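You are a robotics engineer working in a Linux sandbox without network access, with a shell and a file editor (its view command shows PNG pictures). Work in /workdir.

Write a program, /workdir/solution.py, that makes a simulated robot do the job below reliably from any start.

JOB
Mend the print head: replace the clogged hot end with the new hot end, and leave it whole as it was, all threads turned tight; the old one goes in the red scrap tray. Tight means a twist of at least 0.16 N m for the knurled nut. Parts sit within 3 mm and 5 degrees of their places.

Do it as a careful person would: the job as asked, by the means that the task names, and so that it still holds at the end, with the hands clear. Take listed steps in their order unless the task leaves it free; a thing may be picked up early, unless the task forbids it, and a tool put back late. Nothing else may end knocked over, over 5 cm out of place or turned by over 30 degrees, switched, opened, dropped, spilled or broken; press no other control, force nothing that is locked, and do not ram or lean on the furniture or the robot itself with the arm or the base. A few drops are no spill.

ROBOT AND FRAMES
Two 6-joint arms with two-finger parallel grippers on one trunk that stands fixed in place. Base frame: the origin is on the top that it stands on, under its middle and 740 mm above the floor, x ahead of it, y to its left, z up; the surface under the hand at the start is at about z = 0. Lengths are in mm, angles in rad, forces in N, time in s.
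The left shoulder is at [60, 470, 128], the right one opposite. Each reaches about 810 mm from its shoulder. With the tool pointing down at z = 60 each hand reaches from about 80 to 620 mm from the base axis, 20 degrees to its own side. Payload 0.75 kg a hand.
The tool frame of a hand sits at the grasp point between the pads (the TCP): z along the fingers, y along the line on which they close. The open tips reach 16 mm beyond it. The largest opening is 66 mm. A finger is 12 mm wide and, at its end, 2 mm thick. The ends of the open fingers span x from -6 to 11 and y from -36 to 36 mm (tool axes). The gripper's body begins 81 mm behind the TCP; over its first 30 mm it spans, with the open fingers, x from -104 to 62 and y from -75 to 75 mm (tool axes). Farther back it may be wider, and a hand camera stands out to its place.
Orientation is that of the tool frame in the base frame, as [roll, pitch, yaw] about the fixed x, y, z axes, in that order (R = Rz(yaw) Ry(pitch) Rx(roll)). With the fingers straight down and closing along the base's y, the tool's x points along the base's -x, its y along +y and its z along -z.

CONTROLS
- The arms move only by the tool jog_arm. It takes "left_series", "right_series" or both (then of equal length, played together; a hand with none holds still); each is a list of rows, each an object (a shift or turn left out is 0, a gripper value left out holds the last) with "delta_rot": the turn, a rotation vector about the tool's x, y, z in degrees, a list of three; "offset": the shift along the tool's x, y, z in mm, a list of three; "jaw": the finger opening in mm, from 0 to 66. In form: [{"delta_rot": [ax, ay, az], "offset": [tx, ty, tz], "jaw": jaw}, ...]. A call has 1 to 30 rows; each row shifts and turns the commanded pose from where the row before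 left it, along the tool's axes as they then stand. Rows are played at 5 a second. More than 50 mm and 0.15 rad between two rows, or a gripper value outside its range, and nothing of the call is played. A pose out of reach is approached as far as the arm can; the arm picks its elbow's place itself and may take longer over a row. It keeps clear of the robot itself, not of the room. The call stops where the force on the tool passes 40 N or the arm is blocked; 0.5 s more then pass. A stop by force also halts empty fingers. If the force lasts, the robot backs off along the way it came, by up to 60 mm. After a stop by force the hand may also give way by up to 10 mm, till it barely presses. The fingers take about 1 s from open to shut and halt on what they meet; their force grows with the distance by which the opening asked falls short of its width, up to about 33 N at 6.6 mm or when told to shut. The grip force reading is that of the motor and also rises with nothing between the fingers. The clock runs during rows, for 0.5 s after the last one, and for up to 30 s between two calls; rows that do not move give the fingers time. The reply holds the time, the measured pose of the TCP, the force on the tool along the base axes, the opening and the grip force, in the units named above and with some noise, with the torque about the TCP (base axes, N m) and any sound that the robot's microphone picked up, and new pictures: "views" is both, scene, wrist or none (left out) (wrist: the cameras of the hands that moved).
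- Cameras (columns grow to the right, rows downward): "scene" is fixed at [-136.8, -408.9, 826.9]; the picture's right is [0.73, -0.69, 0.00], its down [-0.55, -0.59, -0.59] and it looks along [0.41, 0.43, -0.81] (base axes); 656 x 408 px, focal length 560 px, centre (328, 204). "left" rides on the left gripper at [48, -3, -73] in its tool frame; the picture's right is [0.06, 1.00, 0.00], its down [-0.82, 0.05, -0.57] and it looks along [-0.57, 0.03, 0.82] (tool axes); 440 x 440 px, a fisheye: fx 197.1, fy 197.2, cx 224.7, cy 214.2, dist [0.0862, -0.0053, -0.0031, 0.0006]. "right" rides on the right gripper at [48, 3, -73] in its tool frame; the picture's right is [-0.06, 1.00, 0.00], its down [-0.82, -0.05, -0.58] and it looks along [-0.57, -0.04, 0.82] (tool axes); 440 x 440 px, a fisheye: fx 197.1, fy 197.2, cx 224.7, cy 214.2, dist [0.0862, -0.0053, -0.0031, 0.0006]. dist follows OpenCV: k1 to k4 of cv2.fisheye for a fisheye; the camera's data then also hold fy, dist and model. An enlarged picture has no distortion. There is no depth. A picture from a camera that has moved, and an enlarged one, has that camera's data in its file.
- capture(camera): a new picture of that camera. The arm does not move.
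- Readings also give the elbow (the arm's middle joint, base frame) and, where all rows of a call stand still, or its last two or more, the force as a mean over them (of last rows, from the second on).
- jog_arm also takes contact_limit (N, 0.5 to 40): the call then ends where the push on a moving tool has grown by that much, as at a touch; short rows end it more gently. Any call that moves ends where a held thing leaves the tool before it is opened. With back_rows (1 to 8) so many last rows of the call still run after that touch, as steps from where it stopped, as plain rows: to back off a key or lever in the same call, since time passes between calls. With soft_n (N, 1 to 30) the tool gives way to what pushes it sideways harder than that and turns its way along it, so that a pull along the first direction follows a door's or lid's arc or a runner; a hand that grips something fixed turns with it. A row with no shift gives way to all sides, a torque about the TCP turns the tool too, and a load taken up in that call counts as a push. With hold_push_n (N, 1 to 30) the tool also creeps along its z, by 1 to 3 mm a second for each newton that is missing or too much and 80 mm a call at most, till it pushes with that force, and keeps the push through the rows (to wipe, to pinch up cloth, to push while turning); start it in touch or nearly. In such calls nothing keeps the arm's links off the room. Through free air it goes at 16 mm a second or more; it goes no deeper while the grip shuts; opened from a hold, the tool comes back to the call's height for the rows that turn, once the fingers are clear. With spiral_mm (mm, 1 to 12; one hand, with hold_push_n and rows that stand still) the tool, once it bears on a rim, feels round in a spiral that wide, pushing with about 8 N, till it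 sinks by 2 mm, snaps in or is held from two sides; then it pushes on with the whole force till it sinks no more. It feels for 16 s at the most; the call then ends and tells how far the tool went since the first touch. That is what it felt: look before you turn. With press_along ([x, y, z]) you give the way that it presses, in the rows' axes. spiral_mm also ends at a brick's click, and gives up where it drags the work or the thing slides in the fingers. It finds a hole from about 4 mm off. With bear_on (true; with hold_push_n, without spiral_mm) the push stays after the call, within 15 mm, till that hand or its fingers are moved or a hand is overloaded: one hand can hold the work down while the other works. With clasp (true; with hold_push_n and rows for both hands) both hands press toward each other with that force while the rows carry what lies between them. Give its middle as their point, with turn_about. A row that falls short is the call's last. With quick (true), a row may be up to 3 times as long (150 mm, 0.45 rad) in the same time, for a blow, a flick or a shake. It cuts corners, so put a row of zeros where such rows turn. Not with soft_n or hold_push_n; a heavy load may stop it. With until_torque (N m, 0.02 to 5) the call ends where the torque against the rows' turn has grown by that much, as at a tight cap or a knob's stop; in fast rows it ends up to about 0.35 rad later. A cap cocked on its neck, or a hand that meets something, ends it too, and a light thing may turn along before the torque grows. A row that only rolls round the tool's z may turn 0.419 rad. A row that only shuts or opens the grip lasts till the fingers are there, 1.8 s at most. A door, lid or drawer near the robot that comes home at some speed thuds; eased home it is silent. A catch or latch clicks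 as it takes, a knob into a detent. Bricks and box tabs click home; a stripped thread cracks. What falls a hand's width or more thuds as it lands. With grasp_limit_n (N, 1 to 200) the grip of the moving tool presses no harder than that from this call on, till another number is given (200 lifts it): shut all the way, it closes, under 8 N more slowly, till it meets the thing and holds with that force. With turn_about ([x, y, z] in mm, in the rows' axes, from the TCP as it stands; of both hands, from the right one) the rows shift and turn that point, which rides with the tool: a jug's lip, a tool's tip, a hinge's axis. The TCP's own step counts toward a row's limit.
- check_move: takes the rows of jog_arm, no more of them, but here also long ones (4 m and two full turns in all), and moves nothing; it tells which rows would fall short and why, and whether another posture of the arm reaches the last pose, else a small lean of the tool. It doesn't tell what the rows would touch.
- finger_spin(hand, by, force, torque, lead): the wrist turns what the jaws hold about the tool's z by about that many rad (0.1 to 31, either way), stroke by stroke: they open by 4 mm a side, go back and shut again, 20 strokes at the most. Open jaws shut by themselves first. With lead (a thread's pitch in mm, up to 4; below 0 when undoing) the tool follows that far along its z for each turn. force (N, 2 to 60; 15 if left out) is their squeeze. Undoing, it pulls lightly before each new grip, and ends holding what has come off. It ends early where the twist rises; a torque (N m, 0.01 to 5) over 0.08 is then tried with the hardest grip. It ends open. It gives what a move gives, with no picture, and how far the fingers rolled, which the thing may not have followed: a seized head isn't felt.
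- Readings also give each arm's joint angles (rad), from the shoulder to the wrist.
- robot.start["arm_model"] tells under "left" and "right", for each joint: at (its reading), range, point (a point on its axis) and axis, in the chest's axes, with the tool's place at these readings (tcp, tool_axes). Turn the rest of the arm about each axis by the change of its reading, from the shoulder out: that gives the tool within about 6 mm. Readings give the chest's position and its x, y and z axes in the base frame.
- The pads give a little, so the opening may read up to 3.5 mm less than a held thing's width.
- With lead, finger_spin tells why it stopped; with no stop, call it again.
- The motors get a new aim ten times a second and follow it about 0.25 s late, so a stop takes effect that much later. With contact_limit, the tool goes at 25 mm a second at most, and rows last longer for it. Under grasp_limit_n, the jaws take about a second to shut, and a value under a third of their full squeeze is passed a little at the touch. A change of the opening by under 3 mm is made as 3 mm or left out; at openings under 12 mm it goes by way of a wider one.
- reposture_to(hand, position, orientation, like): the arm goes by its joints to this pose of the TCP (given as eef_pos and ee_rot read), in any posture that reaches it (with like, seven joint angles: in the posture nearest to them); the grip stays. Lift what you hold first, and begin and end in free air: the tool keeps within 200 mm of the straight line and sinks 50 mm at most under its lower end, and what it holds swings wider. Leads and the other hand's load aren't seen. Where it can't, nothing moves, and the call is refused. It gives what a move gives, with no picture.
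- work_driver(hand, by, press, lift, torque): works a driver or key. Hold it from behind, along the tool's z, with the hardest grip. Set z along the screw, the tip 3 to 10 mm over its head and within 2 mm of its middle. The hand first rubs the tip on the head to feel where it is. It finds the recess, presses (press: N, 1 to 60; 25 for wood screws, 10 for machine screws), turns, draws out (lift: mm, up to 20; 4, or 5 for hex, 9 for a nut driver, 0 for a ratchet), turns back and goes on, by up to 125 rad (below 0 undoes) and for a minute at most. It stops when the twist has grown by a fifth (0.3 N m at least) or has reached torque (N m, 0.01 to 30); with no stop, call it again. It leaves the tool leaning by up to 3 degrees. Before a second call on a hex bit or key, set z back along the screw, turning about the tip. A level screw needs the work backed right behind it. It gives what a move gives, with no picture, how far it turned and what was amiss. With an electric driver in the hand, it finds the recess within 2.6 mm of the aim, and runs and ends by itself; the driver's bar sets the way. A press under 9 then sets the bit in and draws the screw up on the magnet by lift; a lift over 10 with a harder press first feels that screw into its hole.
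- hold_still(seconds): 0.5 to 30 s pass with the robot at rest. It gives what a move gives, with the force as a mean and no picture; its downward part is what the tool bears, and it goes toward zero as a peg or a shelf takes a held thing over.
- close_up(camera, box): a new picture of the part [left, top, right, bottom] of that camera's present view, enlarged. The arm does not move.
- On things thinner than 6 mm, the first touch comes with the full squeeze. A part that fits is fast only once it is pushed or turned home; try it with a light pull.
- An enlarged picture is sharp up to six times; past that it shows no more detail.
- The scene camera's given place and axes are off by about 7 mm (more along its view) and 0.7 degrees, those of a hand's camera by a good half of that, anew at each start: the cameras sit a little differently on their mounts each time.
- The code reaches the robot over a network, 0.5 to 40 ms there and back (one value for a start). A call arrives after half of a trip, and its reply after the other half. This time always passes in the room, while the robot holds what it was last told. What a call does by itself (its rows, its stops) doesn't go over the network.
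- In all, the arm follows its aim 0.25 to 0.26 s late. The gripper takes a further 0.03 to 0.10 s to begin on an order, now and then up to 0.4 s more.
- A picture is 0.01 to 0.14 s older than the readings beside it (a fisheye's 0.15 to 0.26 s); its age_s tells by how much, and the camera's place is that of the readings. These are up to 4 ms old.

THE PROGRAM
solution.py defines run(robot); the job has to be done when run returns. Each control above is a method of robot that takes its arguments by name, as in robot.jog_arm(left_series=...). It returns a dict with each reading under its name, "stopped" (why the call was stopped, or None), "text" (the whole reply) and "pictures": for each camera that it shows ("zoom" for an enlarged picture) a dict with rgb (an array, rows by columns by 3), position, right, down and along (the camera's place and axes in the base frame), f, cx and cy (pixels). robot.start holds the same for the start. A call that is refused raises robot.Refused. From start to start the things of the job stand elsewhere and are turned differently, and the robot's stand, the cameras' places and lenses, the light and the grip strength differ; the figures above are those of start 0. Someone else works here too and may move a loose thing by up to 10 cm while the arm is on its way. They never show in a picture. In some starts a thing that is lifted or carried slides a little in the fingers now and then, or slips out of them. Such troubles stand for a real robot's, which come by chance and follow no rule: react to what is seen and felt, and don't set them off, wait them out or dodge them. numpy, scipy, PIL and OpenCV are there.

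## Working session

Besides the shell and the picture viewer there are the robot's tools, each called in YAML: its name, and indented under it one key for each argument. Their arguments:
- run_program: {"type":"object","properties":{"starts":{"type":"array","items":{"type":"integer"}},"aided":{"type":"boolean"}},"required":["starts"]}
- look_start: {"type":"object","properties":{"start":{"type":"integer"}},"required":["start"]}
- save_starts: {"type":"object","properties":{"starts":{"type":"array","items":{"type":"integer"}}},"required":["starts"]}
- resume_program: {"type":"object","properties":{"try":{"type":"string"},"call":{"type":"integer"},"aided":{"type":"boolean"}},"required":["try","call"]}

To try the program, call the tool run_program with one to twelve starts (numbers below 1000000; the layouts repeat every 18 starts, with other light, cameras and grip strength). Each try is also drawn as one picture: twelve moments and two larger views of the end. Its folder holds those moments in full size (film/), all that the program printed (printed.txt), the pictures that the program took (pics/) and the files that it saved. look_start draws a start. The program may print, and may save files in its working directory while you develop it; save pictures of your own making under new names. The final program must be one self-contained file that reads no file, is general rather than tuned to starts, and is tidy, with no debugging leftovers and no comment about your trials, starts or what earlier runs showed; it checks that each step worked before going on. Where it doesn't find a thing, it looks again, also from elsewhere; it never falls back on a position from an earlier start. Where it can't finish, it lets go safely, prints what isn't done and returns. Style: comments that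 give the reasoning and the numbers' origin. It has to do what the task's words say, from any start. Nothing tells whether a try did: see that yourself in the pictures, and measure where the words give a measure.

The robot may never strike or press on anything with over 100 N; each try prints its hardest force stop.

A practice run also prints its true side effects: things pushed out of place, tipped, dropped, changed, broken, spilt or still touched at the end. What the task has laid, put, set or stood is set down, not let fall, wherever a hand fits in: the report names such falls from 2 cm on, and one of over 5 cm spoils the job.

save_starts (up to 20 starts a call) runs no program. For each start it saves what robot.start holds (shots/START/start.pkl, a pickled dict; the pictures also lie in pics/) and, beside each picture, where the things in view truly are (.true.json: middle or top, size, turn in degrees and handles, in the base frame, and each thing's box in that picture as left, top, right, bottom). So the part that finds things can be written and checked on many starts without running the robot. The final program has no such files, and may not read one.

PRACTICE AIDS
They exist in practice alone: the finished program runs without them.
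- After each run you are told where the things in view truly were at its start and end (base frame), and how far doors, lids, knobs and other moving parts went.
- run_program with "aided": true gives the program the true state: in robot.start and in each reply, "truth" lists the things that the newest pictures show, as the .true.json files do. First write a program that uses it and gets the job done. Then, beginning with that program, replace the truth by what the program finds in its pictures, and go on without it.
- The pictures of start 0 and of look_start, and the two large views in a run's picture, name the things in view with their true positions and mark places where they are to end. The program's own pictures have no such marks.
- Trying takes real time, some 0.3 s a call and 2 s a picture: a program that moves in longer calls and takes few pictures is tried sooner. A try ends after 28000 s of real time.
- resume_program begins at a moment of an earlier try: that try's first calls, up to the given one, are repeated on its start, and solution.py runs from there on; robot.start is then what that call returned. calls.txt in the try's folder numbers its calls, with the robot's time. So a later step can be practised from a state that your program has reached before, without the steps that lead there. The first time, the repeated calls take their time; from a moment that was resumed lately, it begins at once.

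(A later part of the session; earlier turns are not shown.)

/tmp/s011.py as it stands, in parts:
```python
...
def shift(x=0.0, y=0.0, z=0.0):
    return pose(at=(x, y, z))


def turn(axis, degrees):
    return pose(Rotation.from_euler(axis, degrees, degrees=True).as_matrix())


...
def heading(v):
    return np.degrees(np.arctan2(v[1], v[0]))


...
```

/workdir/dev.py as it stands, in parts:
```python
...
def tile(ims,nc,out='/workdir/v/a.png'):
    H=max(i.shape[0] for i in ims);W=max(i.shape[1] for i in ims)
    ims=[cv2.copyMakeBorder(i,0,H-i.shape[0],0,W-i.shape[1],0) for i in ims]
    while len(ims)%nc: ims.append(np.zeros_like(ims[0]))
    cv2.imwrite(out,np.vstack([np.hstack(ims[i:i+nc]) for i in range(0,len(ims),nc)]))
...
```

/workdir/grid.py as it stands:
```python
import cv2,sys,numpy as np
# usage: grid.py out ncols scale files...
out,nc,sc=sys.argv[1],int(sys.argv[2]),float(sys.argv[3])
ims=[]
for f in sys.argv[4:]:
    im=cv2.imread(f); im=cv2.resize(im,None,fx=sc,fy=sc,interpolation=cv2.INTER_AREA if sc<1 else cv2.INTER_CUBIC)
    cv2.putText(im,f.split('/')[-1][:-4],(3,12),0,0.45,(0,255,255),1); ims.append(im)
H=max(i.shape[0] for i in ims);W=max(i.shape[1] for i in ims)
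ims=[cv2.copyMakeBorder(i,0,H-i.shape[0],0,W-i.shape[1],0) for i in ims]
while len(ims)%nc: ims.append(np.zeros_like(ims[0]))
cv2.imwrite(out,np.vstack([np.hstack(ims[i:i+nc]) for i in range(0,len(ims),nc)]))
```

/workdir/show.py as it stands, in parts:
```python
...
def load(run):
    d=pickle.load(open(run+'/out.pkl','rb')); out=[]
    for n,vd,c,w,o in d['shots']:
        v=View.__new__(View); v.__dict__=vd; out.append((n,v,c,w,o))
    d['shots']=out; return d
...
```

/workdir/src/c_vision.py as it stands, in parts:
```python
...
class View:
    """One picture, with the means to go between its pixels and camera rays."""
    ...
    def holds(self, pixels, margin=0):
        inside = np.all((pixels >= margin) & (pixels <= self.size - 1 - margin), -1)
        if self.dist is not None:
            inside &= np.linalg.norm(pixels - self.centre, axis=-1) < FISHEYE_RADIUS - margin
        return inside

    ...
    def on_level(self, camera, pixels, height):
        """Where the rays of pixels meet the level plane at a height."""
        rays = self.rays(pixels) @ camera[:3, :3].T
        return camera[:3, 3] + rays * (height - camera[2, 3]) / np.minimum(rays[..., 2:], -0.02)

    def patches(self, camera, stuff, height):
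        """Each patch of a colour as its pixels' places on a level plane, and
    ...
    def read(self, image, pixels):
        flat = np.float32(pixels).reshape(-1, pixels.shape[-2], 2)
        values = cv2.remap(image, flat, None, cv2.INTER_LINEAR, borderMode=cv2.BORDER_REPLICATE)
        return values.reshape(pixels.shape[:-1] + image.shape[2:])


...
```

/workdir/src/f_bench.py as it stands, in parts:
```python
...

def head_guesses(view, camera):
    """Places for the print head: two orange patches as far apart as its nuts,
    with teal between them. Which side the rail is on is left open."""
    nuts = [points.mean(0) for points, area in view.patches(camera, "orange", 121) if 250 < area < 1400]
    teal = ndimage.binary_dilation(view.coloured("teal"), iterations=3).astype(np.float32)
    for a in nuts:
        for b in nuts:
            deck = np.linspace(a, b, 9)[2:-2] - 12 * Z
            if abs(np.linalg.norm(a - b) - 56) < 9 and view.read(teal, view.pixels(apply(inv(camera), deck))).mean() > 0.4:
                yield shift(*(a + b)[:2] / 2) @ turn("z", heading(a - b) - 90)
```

run_program:
  starts: [0,1,2,3,4,5,6,7,8,9,10,11]
  aided: true

```text
start 0: the program crashed; ended at 3 s after 5 calls; force stops 0; side effects: none; picture: runs/014_start0/film.png
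truly, at the start (base frame, mm): new hot end middle [278.0, 55.0, 12.0], turned 71.0 degrees; extruder middle [198.0, -40.0, 94.0], turned -90.0 degrees; knurled nut middle [191.0, -12.0, 116.0], turned -90.0 degrees; knurled nut middle [191.0, -68.0, 116.0], turned -90.0 degrees; scrap top [206.0, -215.0, 4.0], turned -87.0 degrees; print head leaflet middle [499.0, -132.0, 133.0], turned -99.0 degrees; red scrap tray middle [206.0, -215.0, 16.0], turned -87.0 degrees; spacer middle [322.0, 217.0, 6.0], turned -101.0 degrees; spacer middle [253.0, 218.0, 6.0], turned -99.0 degrees; crank middle [388.0, 209.0, 16.0], turned -82.0 degrees; planet gear middle [184.0, 221.0, 11.0], turned -72.0 degrees; planet gear middle [252.0, 286.0, 11.0], turned -77.0 degrees; spacer middle [321.0, 284.0, 6.0], turned -92.0 degrees; thumb nut middle [387.0, 280.0, 8.0], turned -90.0 degrees; planet gear middle [189.0, 287.0, 11.0], turned -115.0 degrees; brass bush middle [253.0, 350.0, 11.0], turned -109.0 degrees
truly, at the end (base frame, mm): new hot end middle [278.0, 55.0, 12.0], turned 71.0 degrees; extruder middle [198.0, -40.0, 94.0], turned -90.0 degrees; knurled nut middle [191.0, -12.0, 116.0], turned -90.0 degrees; knurled nut middle [191.0, -68.0, 116.0], turned -90.0 degrees; scrap top [206.0, -215.0, 4.0], turned -87.0 degrees; spacer middle [253.0, 218.0, 6.0], turned -99.0 degrees; spacer middle [322.0, 217.0, 6.0], turned -101.0 degrees; red scrap tray middle [206.0, -215.0, 16.0], turned -87.0 degrees; planet gear middle [184.0, 221.0, 11.0], turned -72.0 degrees; planet gear middle [252.0, 286.0, 11.0], turned -77.0 degrees; crank middle [388.0, 209.0, 16.0], turned -82.0 degrees; spacer middle [321.0, 284.0, 6.0], turned -92.0 degrees; print head leaflet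 middle [499.0, -132.0, 133.0], turned -99.0 degrees; planet gear middle [189.0, 287.0, 11.0], turned -115.0 degrees; thumb nut middle [387.0, 280.0, 8.0], turned -90.0 degrees; brass bush middle [253.0, 350.0, 11.0], turned -109.0 degrees
Traceback (most recent call last):
  File "solution.py", line 790, in run
    try: run2(robot)
         ~~~~^^^^^^^
  File "solution.py", line 807, in run2
    H=levelled(arm.camera@best.place); arm.learn(H,best)
                          ^^^^^^^^^^
AttributeError: 'NoneType' object has no attribute 'place'

start 1: the program crashed; ended at 3 s after 5 calls; force stops 0; side effects: none; picture: runs/014_start1/film.png
truly, at the start (base frame, mm): new hot end middle [260.0, 49.0, 12.0], turned 128.0 degrees; extruder middle [248.0, -40.0, 94.0], turned -90.0 degrees; knurled nut middle [241.0, -12.0, 116.0], turned -90.0 degrees; knurled nut middle [241.0, -68.0, 116.0], turned -90.0 degrees; scrap top [256.0, -215.0, 4.0], turned -87.0 degrees; red scrap tray middle [256.0, -215.0, 16.0], turned -87.0 degrees; spacer middle [303.0, 218.0, 6.0], turned -99.0 degrees; planet gear middle [234.0, 221.0, 11.0], turned -72.0 degrees; spacer middle [372.0, 217.0, 6.0], turned -101.0 degrees; print head leaflet middle [566.0, -91.0, 133.0], turned -103.0 degrees; crank middle [438.0, 209.0, 16.0], turned -82.0 degrees; planet gear middle [302.0, 286.0, 11.0], turned -77.0 degrees; planet gear middle [239.0, 287.0, 11.0], turned -115.0 degrees; spacer middle [371.0, 284.0, 6.0], turned -92.0 degrees; thumb nut middle [437.0, 280.0, 8.0], turned -90.0 degrees; brass bush middle [303.0, 350.0, 11.0], turned -109.0 degrees
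truly, at the end (base frame, mm): new hot end middle [260.0, 49.0, 12.0], turned 128.0 degrees; extruder middle [248.0, -40.0, 94.0], turned -90.0 degrees; knurled nut middle [241.0, -12.0, 116.0], turned -90.0 degrees; knurled nut middle [241.0, -68.0, 116.0], turned -90.0 degrees; scrap top [256.0, -215.0, 4.0], turned -87.0 degrees; red scrap tray middle [256.0, -215.0, 16.0], turned -87.0 degrees; planet gear middle [234.0, 221.0, 11.0], turned -72.0 degrees; spacer middle [303.0, 218.0, 6.0], turned -99.0 degrees; spacer middle [372.0, 217.0, 6.0], turned -101.0 degrees; planet gear middle [239.0, 287.0, 11.0], turned -115.0 degrees; planet gear middle [302.0, 286.0, 11.0], turned -77.0 degrees; spacer middle [371.0, 284.0, 6.0], turned -92.0 degrees; crank middle [438.0, 209.0, 16.0], turned -82.0 degrees; brass bush middle [237.0, 350.0, 11.0], turned -109.0 degrees; brass bush middle [303.0, 350.0, 11.0], turned -109.0 degrees; thumb nut middle [437.0, 280.0, 8.0], turned -90.0 degrees
Traceback (most recent call last):
  File "solution.py", line 790, in run
    try: run2(robot)
         ~~~~^^^^^^^
  File "solution.py", line 807, in run2
    H=levelled(arm.camera@best.place); arm.learn(H,best)
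                          ^^^^^^^^^^
AttributeError: 'NoneType' object has no attribute 'place'

start 2: the program crashed; ended at 3 s after 5 calls; force stops 0; side effects: none; picture: runs/014_start2/film.png
truly, at the start (base frame, mm): new hot end middle [117.0, 96.0, 12.0], turned -8.0 degrees; extruder middle [248.0, -40.0, 94.0], turned -90.0 degrees; knurled nut middle [241.0, -12.0, 116.0], turned -90.0 degrees; knurled nut middle [241.0, -68.0, 116.0], turned -90.0 degrees; scrap top [256.0, -215.0, 4.0], turned -87.0 degrees; red scrap tray middle [256.0, -215.0, 16.0], turned -87.0 degrees; spacer middle [303.0, 218.0, 6.0], turned -99.0 degrees; planet gear middle [234.0, 221.0, 11.0], turned -72.0 degrees; spacer middle [372.0, 217.0, 6.0], turned -101.0 degrees; print head leaflet middle [501.0, -161.0, 133.0], turned -102.0 degrees; crank middle [438.0, 209.0, 16.0], turned -82.0 degrees; planet gear middle [302.0, 286.0, 11.0], turned -77.0 degrees; planet gear middle [239.0, 287.0, 11.0], turned -115.0 degrees; spacer middle [371.0, 284.0, 6.0], turned -92.0 degrees; thumb nut middle [437.0, 280.0, 8.0], turned -90.0 degrees; brass bush middle [303.0, 350.0, 11.0], turned -109.0 degrees
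truly, at the end (base frame, mm): new hot end middle [117.0, 96.0, 12.0], turned -8.0 degrees; extruder middle [248.0, -40.0, 94.0], turned -90.0 degrees; knurled nut middle [241.0, -12.0, 116.0], turned -90.0 degrees; knurled nut middle [241.0, -68.0, 116.0], turned -90.0 degrees; scrap top [256.0, -215.0, 4.0], turned -87.0 degrees; red scrap tray middle [256.0, -215.0, 16.0], turned -87.0 degrees; planet gear middle [234.0, 221.0, 11.0], turned -72.0 degrees; spacer middle [303.0, 218.0, 6.0], turned -99.0 degrees; planet gear middle [239.0, 287.0, 11.0], turned -115.0 degrees; planet gear middle [302.0, 286.0, 11.0], turned -77.0 degrees; spacer middle [372.0, 217.0, 6.0], turned -101.0 degrees; print head leaflet middle [501.0, -161.0, 133.0], turned -102.0 degrees; spacer middle [371.0, 284.0, 6.0], turned -92.0 degrees; crank middle [438.0, 209.0, 16.0], turned -82.0 degrees; brass bush middle [237.0, 350.0, 11.0], turned -109.0 degrees; brass bush middle [303.0, 350.0, 11.0], turned -109.0 degrees
Traceback (most recent call last):
  File "solution.py", line 790, in run
    try: run2(robot)
         ~~~~^^^^^^^
  File "solution.py", line 807, in run2
    H=levelled(arm.camera@best.place); arm.learn(H,best)
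                          ^^^^^^^^^^
AttributeError: 'NoneType' object has no attribute 'place'

start 3: the program crashed; ended at 3 s after 5 calls; force stops 0; side effects: none; picture: runs/014_start3/film.png
truly, at the start (base frame, mm): new hot end middle [286.0, 130.0, 12.0], turned 145.0 degrees; extruder middle [248.0, -40.0, 94.0], turned -90.0 degrees; knurled nut middle [241.0, -12.0, 116.0], turned -90.0 degrees; knurled nut middle [241.0, -68.0, 116.0], turned -90.0 degrees; scrap top [256.0, -215.0, 4.0], turned -87.0 degrees; print head leaflet middle [460.0, -51.0, 133.0], turned -92.0 degrees; red scrap tray middle [256.0, -215.0, 16.0], turned -87.0 degrees; spacer middle [303.0, 218.0, 6.0], turned -99.0 degrees; planet gear middle [234.0, 221.0, 11.0], turned -72.0 degrees; spacer middle [372.0, 217.0, 6.0], turned -101.0 degrees; crank middle [438.0, 209.0, 16.0], turned -82.0 degrees; planet gear middle [302.0, 286.0, 11.0], turned -77.0 degrees; planet gear middle [239.0, 287.0, 11.0], turned -115.0 degrees; spacer middle [371.0, 284.0, 6.0], turned -92.0 degrees; thumb nut middle [437.0, 280.0, 8.0], turned -90.0 degrees; brass bush middle [303.0, 350.0, 11.0], turned -109.0 degrees
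truly, at the end (base frame, mm): new hot end middle [286.0, 130.0, 12.0], turned 145.0 degrees; extruder middle [248.0, -40.0, 94.0], turned -90.0 degrees; knurled nut middle [241.0, -12.0, 116.0], turned -90.0 degrees; knurled nut middle [241.0, -68.0, 116.0], turned -90.0 degrees; scrap top [256.0, -215.0, 4.0], turned -87.0 degrees; red scrap tray middle [256.0, -215.0, 16.0], turned -87.0 degrees; planet gear middle [234.0, 221.0, 11.0], turned -72.0 degrees; spacer middle [303.0, 218.0, 6.0], turned -99.0 degrees; spacer middle [372.0, 217.0, 6.0], turned -101.0 degrees; print head leaflet middle [460.0, -51.0, 133.0], turned -92.0 degrees; planet gear middle [302.0, 286.0, 11.0], turned -77.0 degrees; planet gear middle [239.0, 287.0, 11.0], turned -115.0 degrees; spacer middle [371.0, 284.0, 6.0], turned -92.0 degrees; crank middle [438.0, 209.0, 16.0], turned -82.0 degrees; brass bush middle [303.0, 350.0, 11.0], turned -109.0 degrees; brass bush middle [237.0, 350.0, 11.0], turned -109.0 degrees
Traceback (most recent call last):
  File "solution.py", line 790, in run
    try: run2(robot)
         ~~~~^^^^^^^
  File "solution.py", line 807, in run2
    H=levelled(arm.camera@best.place); arm.learn(H,best)
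                          ^^^^^^^^^^
AttributeError: 'NoneType' object has no attribute 'place'

start 4: the program ran to its end; ended at 9 s after 15 calls; force stops 0; side effects: none; picture: runs/014_start4/film.png
truly, at the start (base frame, mm): new hot end middle [128.0, -142.0, 12.0], turned -143.0 degrees; extruder middle [248.0, -90.0, 94.0], turned -90.0 degrees; knurled nut middle [241.0, -62.0, 116.0], turned -90.0 degrees; knurled nut middle [241.0, -118.0, 116.0], turned -90.0 degrees; scrap top [269.0, -208.0, 4.0], turned -176.0 degrees; gearbox base middle [299.0, 490.0, 32.0], turned -90.0 degrees; sun gear middle [365.0, 365.0, 24.0], turned -72.0 degrees; brass bush middle [305.0, 361.0, 11.0], turned -76.0 degrees; red scrap tray middle [269.0, -208.0, 16.0], turned -176.0 degrees; large bearing middle [235.0, 365.0, 4.0], turned -97.0 degrees; brass bush middle [303.0, 300.0, 11.0], turned -109.0 degrees; thumb nut middle [431.0, 362.0, 8.0], turned -90.0 degrees; brass bush middle [237.0, 300.0, 11.0], turned -109.0 degrees; thumb nut middle [366.0, 300.0, 8.0], turned -90.0 degrees; ring gear middle [279.0, 678.0, 14.0], turned -108.0 degrees; print head leaflet middle [501.0, -111.0, 133.0], turned -76.0 degrees
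truly, at the end (base frame, mm): new hot end middle [128.0, -142.0, 12.0], turned -143.0 degrees; extruder middle [248.0, -90.0, 94.0], turned -90.0 degrees; knurled nut middle [241.0, -62.0, 116.0], turned -90.0 degrees; knurled nut middle [241.0, -118.0, 116.0], turned -90.0 degrees; scrap top [269.0, -208.0, 4.0], turned -176.0 degrees; red scrap tray middle [269.0, -208.0, 16.0], turned -176.0 degrees; brass bush middle [237.0, 300.0, 11.0], turned -109.0 degrees; brass bush middle [303.0, 300.0, 11.0], turned -109.0 degrees; brass bush middle [305.0, 361.0, 11.0], turned -76.0 degrees; large bearing middle [235.0, 365.0, 4.0], turned -97.0 degrees; sun gear middle [365.0, 365.0, 24.0], turned -72.0 degrees; planet gear middle [239.0, 237.0, 11.0], turned -115.0 degrees; planet gear middle [302.0, 236.0, 11.0], turned -77.0 degrees; thumb nut middle [366.0, 300.0, 8.0], turned -90.0 degrees; spacer middle [371.0, 234.0, 6.0], turned -92.0 degrees; planet gear middle [234.0, 171.0, 11.0], turned -73.0 degrees

start 5: the program ran to its end; ended at 9 s after 15 calls; force stops 0; side effects: none; picture: runs/014_start5/film.png
truly, at the start (base frame, mm): new hot end middle [299.0, 89.0, 12.0], turned -92.0 degrees; extruder middle [198.0, -90.0, 94.0], turned -90.0 degrees; knurled nut middle [191.0, -62.0, 116.0], turned -90.0 degrees; knurled nut middle [191.0, -118.0, 116.0], turned -90.0 degrees; scrap top [206.0, -265.0, 4.0], turned -87.0 degrees; gearbox base middle [249.0, 490.0, 32.0], turned -90.0 degrees; sun gear middle [315.0, 365.0, 24.0], turned -72.0 degrees; brass bush middle [254.0, 361.0, 11.0], turned -76.0 degrees; red scrap tray middle [206.0, -265.0, 16.0], turned -87.0 degrees; thumb nut middle [380.0, 362.0, 8.0],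 turned -90.0 degrees; print head leaflet middle [487.0, -152.0, 133.0], turned -92.0 degrees; large bearing middle [185.0, 365.0, 4.0], turned -97.0 degrees; thumb nut middle [316.0, 300.0, 8.0], turned -90.0 degrees; brass bush middle [253.0, 300.0, 11.0], turned -109.0 degrees; gearbox leaflet middle [575.0, 490.0, 133.0], turned -90.0 degrees; large bearing middle [388.0, 300.0, 4.0], turned -83.0 degrees
truly, at the end (base frame, mm): new hot end middle [299.0, 89.0, 12.0], turned -92.0 degrees; extruder middle [198.0, -90.0, 94.0], turned -90.0 degrees; knurled nut middle [191.0, -62.0, 116.0], turned -90.0 degrees; knurled nut middle [191.0, -118.0, 116.0], turned -90.0 degrees; scrap top [206.0, -265.0, 4.0], turned -87.0 degrees; spacer middle [253.0, 168.0, 6.0], turned -99.0 degrees; spacer middle [322.0, 167.0, 6.0], turned -101.0 degrees; planet gear middle [184.0, 171.0, 11.0], turned -72.0 degrees; crank middle [388.0, 159.0, 16.0], turned -82.0 degrees; planet gear middle [252.0, 236.0, 11.0], turned -77.0 degrees; spacer middle [321.0, 234.0, 6.0], turned -92.0 degrees; planet gear middle [189.0, 237.0, 11.0], turned -115.0 degrees; thumb nut middle [387.0, 230.0, 8.0], turned -90.0 degrees; red scrap tray middle [206.0, -265.0, 16.0], turned -87.0 degrees; brass bush middle [253.0, 300.0, 11.0], turned -109.0 degrees; thumb nut middle [316.0, 300.0, 8.0], turned -90.0 degrees

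start 6: the program ran to its end; ended at 10 s after 15 calls; force stops 0; side effects: none; picture: runs/014_start6/film.png
truly, at the start (base frame, mm): new hot end middle [142.0, -53.0, 12.0], turned -134.0 degrees; extruder middle [248.0, -90.0, 94.0], turned -90.0 degrees; knurled nut middle [241.0, -62.0, 116.0], turned -90.0 degrees; knurled nut middle [241.0, -118.0, 116.0], turned -90.0 degrees; scrap top [256.0, -265.0, 4.0], turned -87.0 degrees; sun gear middle [365.0, 365.0, 24.0], turned -72.0 degrees; gearbox base middle [299.0, 490.0, 32.0], turned -90.0 degrees; thumb nut middle [430.0, 362.0, 8.0], turned -90.0 degrees; gearbox leaflet middle [625.0, 490.0, 133.0], turned -90.0 degrees; brass bush middle [304.0, 361.0, 11.0], turned -76.0 degrees; thumb nut middle [366.0, 300.0, 8.0], turned -90.0 degrees; large bearing middle [438.0, 300.0, 4.0], turned -83.0 degrees; red scrap tray middle [256.0, -265.0, 16.0], turned -87.0 degrees; brass bush middle [303.0, 300.0, 11.0], turned -109.0 degrees; large bearing middle [235.0, 365.0, 4.0], turned -97.0 degrees; top bridge middle [435.0, 680.0, 4.0], turned -70.0 degrees
truly, at the end (base frame, mm): new hot end middle [142.0, -53.0, 12.0], turned -134.0 degrees; extruder middle [248.0, -90.0, 94.0], turned -90.0 degrees; knurled nut middle [241.0, -62.0, 116.0], turned -90.0 degrees; knurled nut middle [241.0, -118.0, 116.0], turned -90.0 degrees; brass bush middle [237.0, 300.0, 11.0], turned -109.0 degrees; large bearing middle [235.0, 365.0, 4.0], turned -97.0 degrees; brass bush middle [303.0, 300.0, 11.0], turned -109.0 degrees; brass bush middle [304.0, 361.0, 11.0], turned -76.0 degrees; planet gear middle [239.0, 237.0, 11.0], turned -115.0 degrees; planet gear middle [302.0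, 236.0, 11.0], turned -77.0 degrees; sun gear middle [365.0, 365.0, 24.0], turned -72.0 degrees; thumb nut middle [366.0, 300.0, 8.0], turned -90.0 degrees; planet gear middle [234.0, 171.0, 11.0], turned -72.0 degrees; red scrap tray middle [256.0, -265.0, 16.0], turned -87.0 degrees; spacer middle [371.0, 234.0, 6.0], turned -92.0 degrees; spacer middle [303.0, 168.0, 6.0], turned -99.0 degrees

start 7: the program ran to its end; ended at 10 s after 15 calls; force stops 0; side effects: none; picture: runs/014_start7/film.png
truly, at the start (base frame, mm): new hot end middle [137.0, 69.0, 12.0], turned 72.0 degrees; extruder middle [248.0, -90.0, 94.0], turned -90.0 degrees; knurled nut middle [241.0, -62.0, 116.0], turned -90.0 degrees; knurled nut middle [241.0, -118.0, 116.0], turned -90.0 degrees; scrap top [256.0, -265.0, 4.0], turned -87.0 degrees; sun gear middle [365.0, 365.0, 24.0], turned -72.0 degrees; gearbox base middle [299.0, 490.0, 32.0], turned -90.0 degrees; thumb nut middle [431.0, 362.0, 8.0], turned -90.0 degrees; gearbox leaflet middle [625.0, 490.0, 133.0], turned -90.0 degrees; brass bush middle [305.0, 361.0, 11.0], turned -76.0 degrees; red scrap tray middle [256.0, -265.0, 16.0], turned -87.0 degrees; thumb nut middle [366.0, 300.0, 8.0], turned -90.0 degrees; large bearing middle [438.0, 300.0, 4.0], turned -83.0 degrees; brass bush middle [303.0, 300.0, 11.0], turned -109.0 degrees; large bearing middle [235.0, 365.0, 4.0], turned -97.0 degrees; top bridge middle [436.0, 680.0, 4.0], turned -70.0 degrees
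truly, at the end (base frame, mm): new hot end middle [137.0, 69.0, 12.0], turned 72.0 degrees; extruder middle [248.0, -90.0, 94.0], turned -90.0 degrees; knurled nut middle [241.0, -62.0, 116.0], turned -90.0 degrees; knurled nut middle [241.0, -118.0, 116.0], turned -90.0 degrees; scrap top [256.0, -265.0, 4.0], turned -87.0 degrees; planet gear middle [234.0, 171.0, 11.0], turned -73.0 degrees; spacer middle [303.0, 167.0, 6.0], turned -99.0 degrees; planet gear middle [239.0, 237.0, 11.0], turned -115.0 degrees; red scrap tray middle [256.0, -265.0, 16.0], turned -87.0 degrees; planet gear middle [302.0, 236.0, 11.0], turned -77.0 degrees; brass bush middle [237.0, 300.0, 11.0], turned -109.0 degrees; spacer middle [372.0, 167.0, 6.0], turned -101.0 degrees; brass bush middle [303.0, 300.0, 11.0], turned -109.0 degrees; spacer middle [371.0, 234.0, 6.0], turned -92.0 degrees; crank middle [438.0, 159.0, 16.0], turned -82.0 degrees; large bearing middle [235.0, 365.0, 4.0], turned -97.0 degrees

start 8: the program crashed; ended at 4 s after 5 calls; force stops 0; side effects: none; picture: runs/014_start8/film.png
truly, at the start (base frame, mm): new hot end middle [95.0, 92.0, 12.0], turned -8.0 degrees; extruder middle [198.0, -40.0, 94.0], turned -90.0 degrees; knurled nut middle [191.0, -12.0, 116.0], turned -90.0 degrees; knurled nut middle [191.0, -68.0, 116.0], turned -90.0 degrees; scrap top [206.0, -215.0, 4.0], turned -87.0 degrees; print head leaflet middle [399.0, -151.0, 133.0], turned -89.0 degrees; gearbox leaflet middle [575.0, 540.0, 133.0], turned -90.0 degrees; thumb nut middle [381.0, 412.0, 8.0], turned -90.0 degrees; sun gear middle [315.0, 415.0, 24.0], turned -72.0 degrees; large bearing middle [388.0, 350.0, 4.0], turned -83.0 degrees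; red scrap tray middle [206.0, -215.0, 16.0], turned -87.0 degrees; thumb nut middle [316.0, 350.0, 8.0], turned -90.0 degrees; brass bush middle [255.0, 411.0, 11.0], turned -76.0 degrees; gearbox base middle [249.0, 540.0, 32.0], turned -90.0 degrees; brass bush middle [253.0, 350.0, 11.0], turned -109.0 degrees; thumb nut middle [387.0, 280.0, 8.0], turned -90.0 degrees
truly, at the end (base frame, mm): new hot end middle [95.0, 92.0, 12.0], turned -8.0 degrees; extruder middle [198.0, -40.0, 94.0], turned -90.0 degrees; knurled nut middle [191.0, -12.0, 116.0], turned -90.0 degrees; knurled nut middle [191.0, -68.0, 116.0], turned -90.0 degrees; scrap top [206.0, -215.0, 4.0], turned -87.0 degrees; print head leaflet middle [399.0, -151.0, 133.0], turned -89.0 degrees; spacer middle [253.0, 217.0, 6.0], turned -99.0 degrees; spacer middle [322.0, 217.0, 6.0], turned -101.0 degrees; red scrap tray middle [206.0, -215.0, 16.0], turned -87.0 degrees; planet gear middle [184.0, 221.0, 11.0], turned -73.0 degrees; planet gear middle [252.0, 286.0, 11.0], turned -77.0 degrees; crank middle [388.0, 209.0, 16.0], turned -82.0 degrees; spacer middle [321.0, 284.0, 6.0], turned -92.0 degrees; planet gear middle [189.0, 287.0, 11.0], turned -115.0 degrees; thumb nut middle [387.0, 280.0, 8.0], turned -90.0 degrees; brass bush middle [253.0, 350.0, 11.0], turned -109.0 degrees
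Traceback (most recent call last):
  File "solution.py", line 790, in run
    try: run2(robot)
         ~~~~^^^^^^^
  File "solution.py", line 807, in run2
    H=levelled(arm.camera@best.place); arm.learn(H,best)
                          ^^^^^^^^^^
AttributeError: 'NoneType' object has no attribute 'place'

start 9: the program ran to its end; ended at 10 s after 15 calls; force stops 0; side effects: none; picture: runs/014_start9/film.png
truly, at the start (base frame, mm): new hot end middle [258.0, 20.0, 12.0], turned 115.0 degrees; extruder middle [198.0, -140.0, 94.0], turned -90.0 degrees; knurled nut middle [191.0, -112.0, 116.0], turned -90.0 degrees; knurled nut middle [191.0, -168.0, 116.0], turned -90.0 degrees; scrap top [206.0, -315.0, 4.0], turned -87.0 degrees; gearbox leaflet middle [575.0, 440.0, 133.0], turned -90.0 degrees; print head leaflet middle [399.0, -216.0, 133.0], turned -90.0 degrees; red scrap tray middle [206.0, -315.0, 16.0], turned -87.0 degrees; gearbox base middle [249.0, 440.0, 32.0], turned -90.0 degrees; thumb nut middle [380.0, 312.0, 8.0], turned -90.0 degrees; sun gear middle [315.0, 315.0, 24.0], turned -72.0 degrees; top bridge middle [385.0, 630.0, 4.0], turned -70.0 degrees; brass bush middle [254.0, 311.0, 11.0], turned -76.0 degrees; large bearing middle [388.0, 250.0, 4.0], turned -83.0 degrees; ring gear middle [228.0, 628.0, 14.0], turned -108.0 degrees; thumb nut middle [316.0, 250.0, 8.0], turned -90.0 degrees
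truly, at the end (base frame, mm): new hot end middle [258.0, 20.0, 12.0], turned 115.0 degrees; extruder middle [198.0, -140.0, 94.0], turned -90.0 degrees; knurled nut middle [191.0, -112.0, 116.0], turned -90.0 degrees; knurled nut middle [191.0, -168.0, 116.0], turned -90.0 degrees; scrap top [206.0, -315.0, 4.0], turned -87.0 degrees; spacer middle [253.0, 118.0, 6.0], turned -99.0 degrees; spacer middle [322.0, 117.0, 6.0], turned -101.0 degrees; planet gear middle [184.0, 121.0, 11.0], turned -72.0 degrees; crank middle [388.0, 109.0, 16.0], turned -82.0 degrees; planet gear middle [252.0, 186.0, 11.0], turned -77.0 degrees; spacer middle [321.0, 184.0, 6.0], turned -92.0 degrees; planet gear middle [189.0, 187.0, 11.0], turned -115.0 degrees; thumb nut middle [387.0, 180.0, 8.0], turned -90.0 degrees; brass bush middle [254.0, 311.0, 11.0], turned -76.0 degrees; sun gear middle [315.0, 315.0, 24.0], turned -72.0 degrees; large bearing middle [185.0, 315.0, 4.0], turned -97.0 degrees

start 10: the program crashed; ended at 4 s after 5 calls; force stops 0; side effects: none; picture: runs/014_start10/film.png
truly, at the start (base frame, mm): new hot end middle [105.0, 9.0, 12.0], turned -168.0 degrees; extruder middle [198.0, -40.0, 94.0], turned -90.0 degrees; knurled nut middle [191.0, -12.0, 116.0], turned -90.0 degrees; knurled nut middle [191.0, -68.0, 116.0], turned -90.0 degrees; scrap top [206.0, -215.0, 4.0], turned -87.0 degrees; print head leaflet middle [446.0, -131.0, 133.0], turned -71.0 degrees; red scrap tray middle [206.0, -215.0, 16.0], turned -87.0 degrees; spacer middle [322.0, 217.0, 6.0], turned -101.0 degrees; spacer middle [253.0, 217.0, 6.0], turned -99.0 degrees; crank middle [388.0, 209.0, 16.0], turned -82.0 degrees; planet gear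 middle [184.0, 221.0, 11.0], turned -73.0 degrees; planet gear middle [252.0, 286.0, 11.0], turned -77.0 degrees; spacer middle [321.0, 284.0, 6.0], turned -92.0 degrees; thumb nut middle [387.0, 280.0, 8.0], turned -90.0 degrees; planet gear middle [189.0, 287.0, 11.0], turned -115.0 degrees; thumb nut middle [316.0, 350.0, 8.0], turned -90.0 degrees
truly, at the end (base frame, mm): new hot end middle [105.0, 9.0, 12.0], turned -168.0 degrees; extruder middle [198.0, -40.0, 94.0], turned -90.0 degrees; knurled nut middle [191.0, -12.0, 116.0], turned -90.0 degrees; knurled nut middle [191.0, -68.0, 116.0], turned -90.0 degrees; scrap top [206.0, -215.0, 4.0], turned -87.0 degrees; print head leaflet middle [446.0, -131.0, 133.0], turned -71.0 degrees; spacer middle [253.0, 217.0, 6.0], turned -99.0 degrees; red scrap tray middle [206.0, -215.0, 16.0], turned -87.0 degrees; spacer middle [322.0, 217.0, 6.0], turned -101.0 degrees; planet gear middle [184.0, 221.0, 11.0], turned -73.0 degrees; planet gear middle [252.0, 286.0, 11.0], turned -77.0 degrees; crank middle [388.0, 209.0, 16.0], turned -82.0 degrees; spacer middle [321.0, 284.0, 6.0], turned -92.0 degrees; planet gear middle [189.0, 287.0, 11.0], turned -115.0 degrees; thumb nut middle [387.0, 280.0, 8.0], turned -90.0 degrees; brass bush middle [253.0, 350.0, 11.0], turned -109.0 degrees
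Traceback (most recent call last):
  File "solution.py", line 790, in run
    try: run2(robot)
         ~~~~^^^^^^^
  File "solution.py", line 807, in run2
    H=levelled(arm.camera@best.place); arm.learn(H,best)
                          ^^^^^^^^^^
AttributeError: 'NoneType' object has no attribute 'place'

start 11: the program crashed; ended at 4 s after 5 calls; force stops 0; side effects: none; picture: runs/014_start11/film.png
truly, at the start (base frame, mm): new hot end middle [123.0, -15.0, 12.0], turned 82.0 degrees; extruder middle [248.0, -40.0, 94.0], turned -90.0 degrees; knurled nut middle [241.0, -12.0, 116.0], turned -90.0 degrees; knurled nut middle [241.0, -68.0, 116.0], turned -90.0 degrees; scrap top [256.0, -215.0, 4.0], turned -87.0 degrees; print head leaflet middle [470.0, -83.0, 133.0], turned -98.0 degrees; spacer middle [303.0, 217.0, 6.0], turned -99.0 degrees; red scrap tray middle [256.0, -215.0, 16.0], turned -87.0 degrees; planet gear middle [234.0, 221.0, 11.0], turned -73.0 degrees; spacer middle [372.0, 217.0, 6.0], turned -101.0 degrees; crank middle [438.0, 209.0, 16.0], turned -82.0 degrees; planet gear middle [302.0, 286.0, 11.0], turned -77.0 degrees; planet gear middle [239.0, 287.0, 11.0], turned -115.0 degrees; spacer middle [371.0, 284.0, 6.0], turned -92.0 degrees; thumb nut middle [437.0, 280.0, 8.0], turned -90.0 degrees; brass bush middle [303.0, 350.0, 11.0], turned -109.0 degrees
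truly, at the end (base frame, mm): new hot end middle [123.0, -15.0, 12.0], turned 82.0 degrees; extruder middle [248.0, -40.0, 94.0], turned -90.0 degrees; knurled nut middle [241.0, -12.0, 116.0], turned -90.0 degrees; knurled nut middle [241.0, -68.0, 116.0], turned -90.0 degrees; scrap top [256.0, -215.0, 4.0], turned -87.0 degrees; red scrap tray middle [256.0, -215.0, 16.0], turned -87.0 degrees; planet gear middle [234.0, 221.0, 11.0], turned -73.0 degrees; spacer middle [303.0, 217.0, 6.0], turned -99.0 degrees; print head leaflet middle [470.0, -83.0, 133.0], turned -98.0 degrees; planet gear middle [302.0, 286.0, 11.0], turned -77.0 degrees; planet gear middle [239.0, 287.0, 11.0], turned -115.0 degrees; spacer middle [372.0, 217.0, 6.0], turned -101.0 degrees; spacer middle [371.0, 284.0, 6.0], turned -92.0 degrees; crank middle [438.0, 209.0, 16.0], turned -82.0 degrees; brass bush middle [303.0, 350.0, 11.0], turned -109.0 degrees; brass bush middle [237.0, 350.0, 11.0], turned -109.0 degrees
Traceback (most recent call last):
  File "solution.py", line 790, in run
    try: run2(robot)
         ~~~~^^^^^^^
  File "solution.py", line 807, in run2
    H=levelled(arm.camera@best.place); arm.learn(H,best)
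                          ^^^^^^^^^^
AttributeError: 'NoneType' object has no attribute 'place'
```

```bash
cd /workdir; for d in $(ls -d runs/014*); do echo $d; cut -c1-120 $d/log.txt | grep -v guess; done
```

```text
runs/014_start0
runs/014_start1
runs/014_start10
runs/014_start11
runs/014_start2
runs/014_start3
runs/014_start4
right True [ 49.13   3.94 -70.89] zoom 0.94 [234.79 -87.32] 0.3 [-2.71  2.54  0.01]
left 0.88
left True [ 46.89  -4.56 -69.61] zoom 0.92 [234.79 -87.32] 0.3 [1.22 6.22 0.08]
runs/014_start5
right True [ 45.54   1.95 -78.12] zoom 0.90 [196.04 -77.35] -3.1 [1.9  4.93 0.38]
left 0.87
left True [ 43.59  -4.37 -73.55] zoom 0.89 [196.04 -77.35] -3.1 [11.07  6.84  0.38]
runs/014_start6
right True [ 41.2    5.03 -70.78] zoom 0.96 [248.17 -82.7 ] -2.7 [4.5  2.09 0.35]
left 0.94
left True [ 48.46   4.06 -73.24] zoom 0.97 [248.17 -82.7 ] -2.7 [ 8.85  6.16 -0.24]
runs/014_start7
right True [ 49.68   2.28 -75.17] zoom 0.96 [237.29 -93.85] -1.4 [-3.65 -2.24 -0.28]
left 0.95
left True [ 39.43  -3.14 -67.83] zoom 0.93 [237.29 -93.85] -1.4 [ 0.85 -2.51 -0.13]
runs/014_start8
runs/014_start9
right True [ 52.86   4.32 -74.33] zoom 0.88 [ 187.72 -146.  ] -1.5 [-3.65 -3.69 -0.41]
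left 0.97
left False [ 47.36  -3.4  -72.13] zoom 0.92 [ 187.72 -146.  ] -1.5 [ 4.36 -1.87 -0.34]cut: runs/014_start0/log.txt: No such file or directory
cut: runs/014_start1/log.txt: No such file or directory
cut: runs/014_start10/log.txt: No such file or directory
cut: runs/014_start11/log.txt: No such file or directory
cut: runs/014_start2/log.txt: No such file or directory
cut: runs/014_start3/log.txt: No such file or directory
cut: runs/014_start8/log.txt: No such file or directory
```

```bash
cd /workdir; python3 grid.py v/a.png 3 1.0 runs/014_start{0,1,8,4}/pics/00[1-9]_right.png runs/014_start{4,9}/pics/0[0-1][1-9]_left.png
```

```text
(no output)
```

View /workdir/v/a.png

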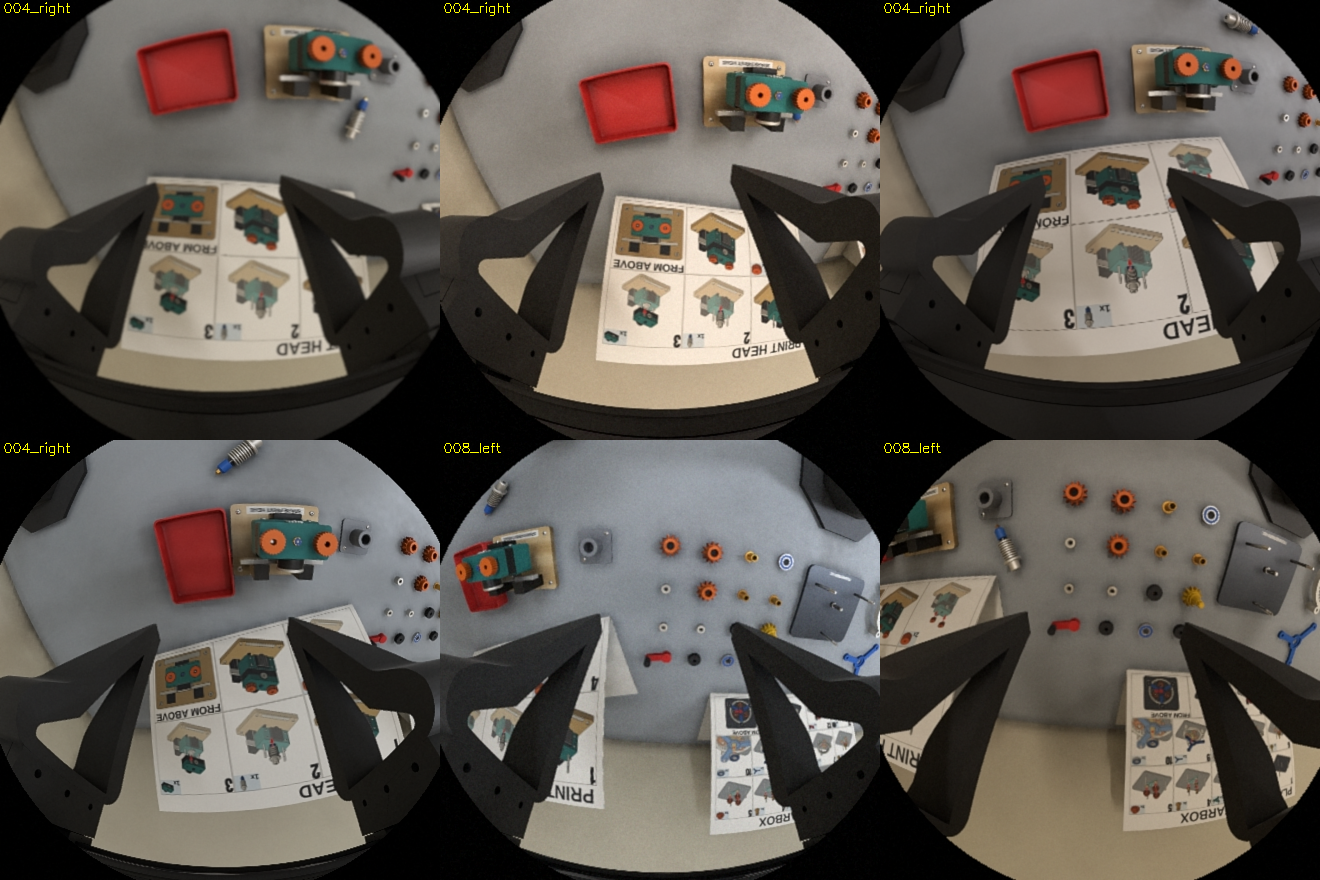

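```bash
cd /workdir; cat >> dev.py <<'E'
def loadpic(p):
    p=p.replace('.png',''); j=json.load(open(p+'.json')); j['rgb']=cv2.imread(p+'.png')[...,::-1]; return View(j)
E
python3 - <<'E'
exec(open('dev.py').read())
for st in (0,1,2,3,8,10,11):
    v=loadpic('runs/014_start%d/pics/004_right'%st)
    print(st,[(p.mean(0)[:2].round().tolist(),round(a)) for p,a in v.patches(v.told,'orange',121) if a>150 and p.mean(0)[0]<290 and p.mean(0)[1]<20])
E
```

```text
0 [([183.0, -68.0], 508), ([181.0, -10.0], 561)]
1 [([227.0, -70.0], 503), ([225.0, -13.0], 569)]
2 [([244.0, -61.0], 495), ([246.0, -4.0], 554)]
3 [([243.0, -63.0], 527), ([246.0, -4.0], 598)]
8 [([199.0, -85.0], 406), ([198.0, -34.0], 431)]
10 [([179.0, -74.0], 483), ([175.0, -16.0], 540)]
11 [([247.0, -61.0], 543), ([249.0, -2.0], 611)]
```

```bash
cd /workdir; python3 - <<'E'
s=open('src/f_bench.py').read()
s=s[:s.index('def head_guesses')]+'''def head_guesses(view, camera):
    """Places for the print head: two orange patches as far apart as its nuts.
    Each pair comes twice, since the rail may be on either side."""
    nuts = [points.mean(0) for points, area in view.patches(camera, "orange", 121) if 250 < area < 1400]
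    return [shift(*(a + b)[:2] / 2) @ turn("z", heading(a - b) - 90) for a in nuts for b in nuts
            if abs(np.linalg.norm(a - b) - 56) < 9 and np.linalg.norm(a[:2]) < 550]


def bare_table(view, camera):
    """The pixels that show bare table: wide, smooth areas of about the colour
    of the widest. Shadows have soft edges and so belong to it; paper is a third
    brighter and is cut off by its own edge."""
    soft = cv2.GaussianBlur(view.tones, (0, 0), 1.0)
    edges = np.sqrt(sum(np.sum(np.gradient(soft * [3, 1, 1], axis=k) ** 2, 2) for k in (0, 1)))
    pixels = np.stack(np.meshgrid(*map(np.arange, view.size)), -1)
    near = view.holds(pixels, 3) & (np.linalg.norm(view.on_level(camera, pixels, 0) - (220, 0, 0), axis=2) < 520)
    grey = near & (np.linalg.norm(soft[..., 1:], axis=2) < 0.4) & (view.smooth.min(2) > 40)
    if not grey.any():
        return grey
    smooth = grey & (edges < max(0.03, 3.5 * np.percentile(edges[grey], 30)))
    labels, count = ndimage.label(ndimage.binary_opening(smooth, np.ones((3, 3))))
    if not count:
        return smooth
    numbers = np.arange(1, count + 1)
    sizes = ndimage.sum(smooth, labels, numbers)
    tones = np.stack([ndimage.median(soft[..., k], labels, numbers) for k in range(3)], 1)
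    off = tones - tones[np.argmax(sizes)]
    alike = (off[:, 0] > -0.2) & (off[:, 0] < 0.08) & (np.linalg.norm(off[:, 1:], axis=1) < 0.09)
    return ndimage.binary_dilation(np.r_[False, alike & (sizes > 400)][labels], iterations=2)
'''
open('src/f_bench.py','w').write(s)
E
cat > t12.py <<'E'
exec(open('dev.py').read())
ims=[]
for p in sorted(glob.glob('runs/014_start*/pics/004_right.png'))+sorted(glob.glob('runs/014_start*/pics/008_left.png'))[:3]:
    v=loadpic(p); t=time.time(); m=bare_table(v,v.told)
    im=v.rgb[...,::-1].copy(); im[m]=im[m]*np.array([.7,1.15,.7]).clip(0,1); ims.append(cv2.resize(im,None,fx=.75,fy=.75))
print(time.time()-t); tile(ims,5)
E
python3 t12.py
```

```text
0.10506725311279297
```

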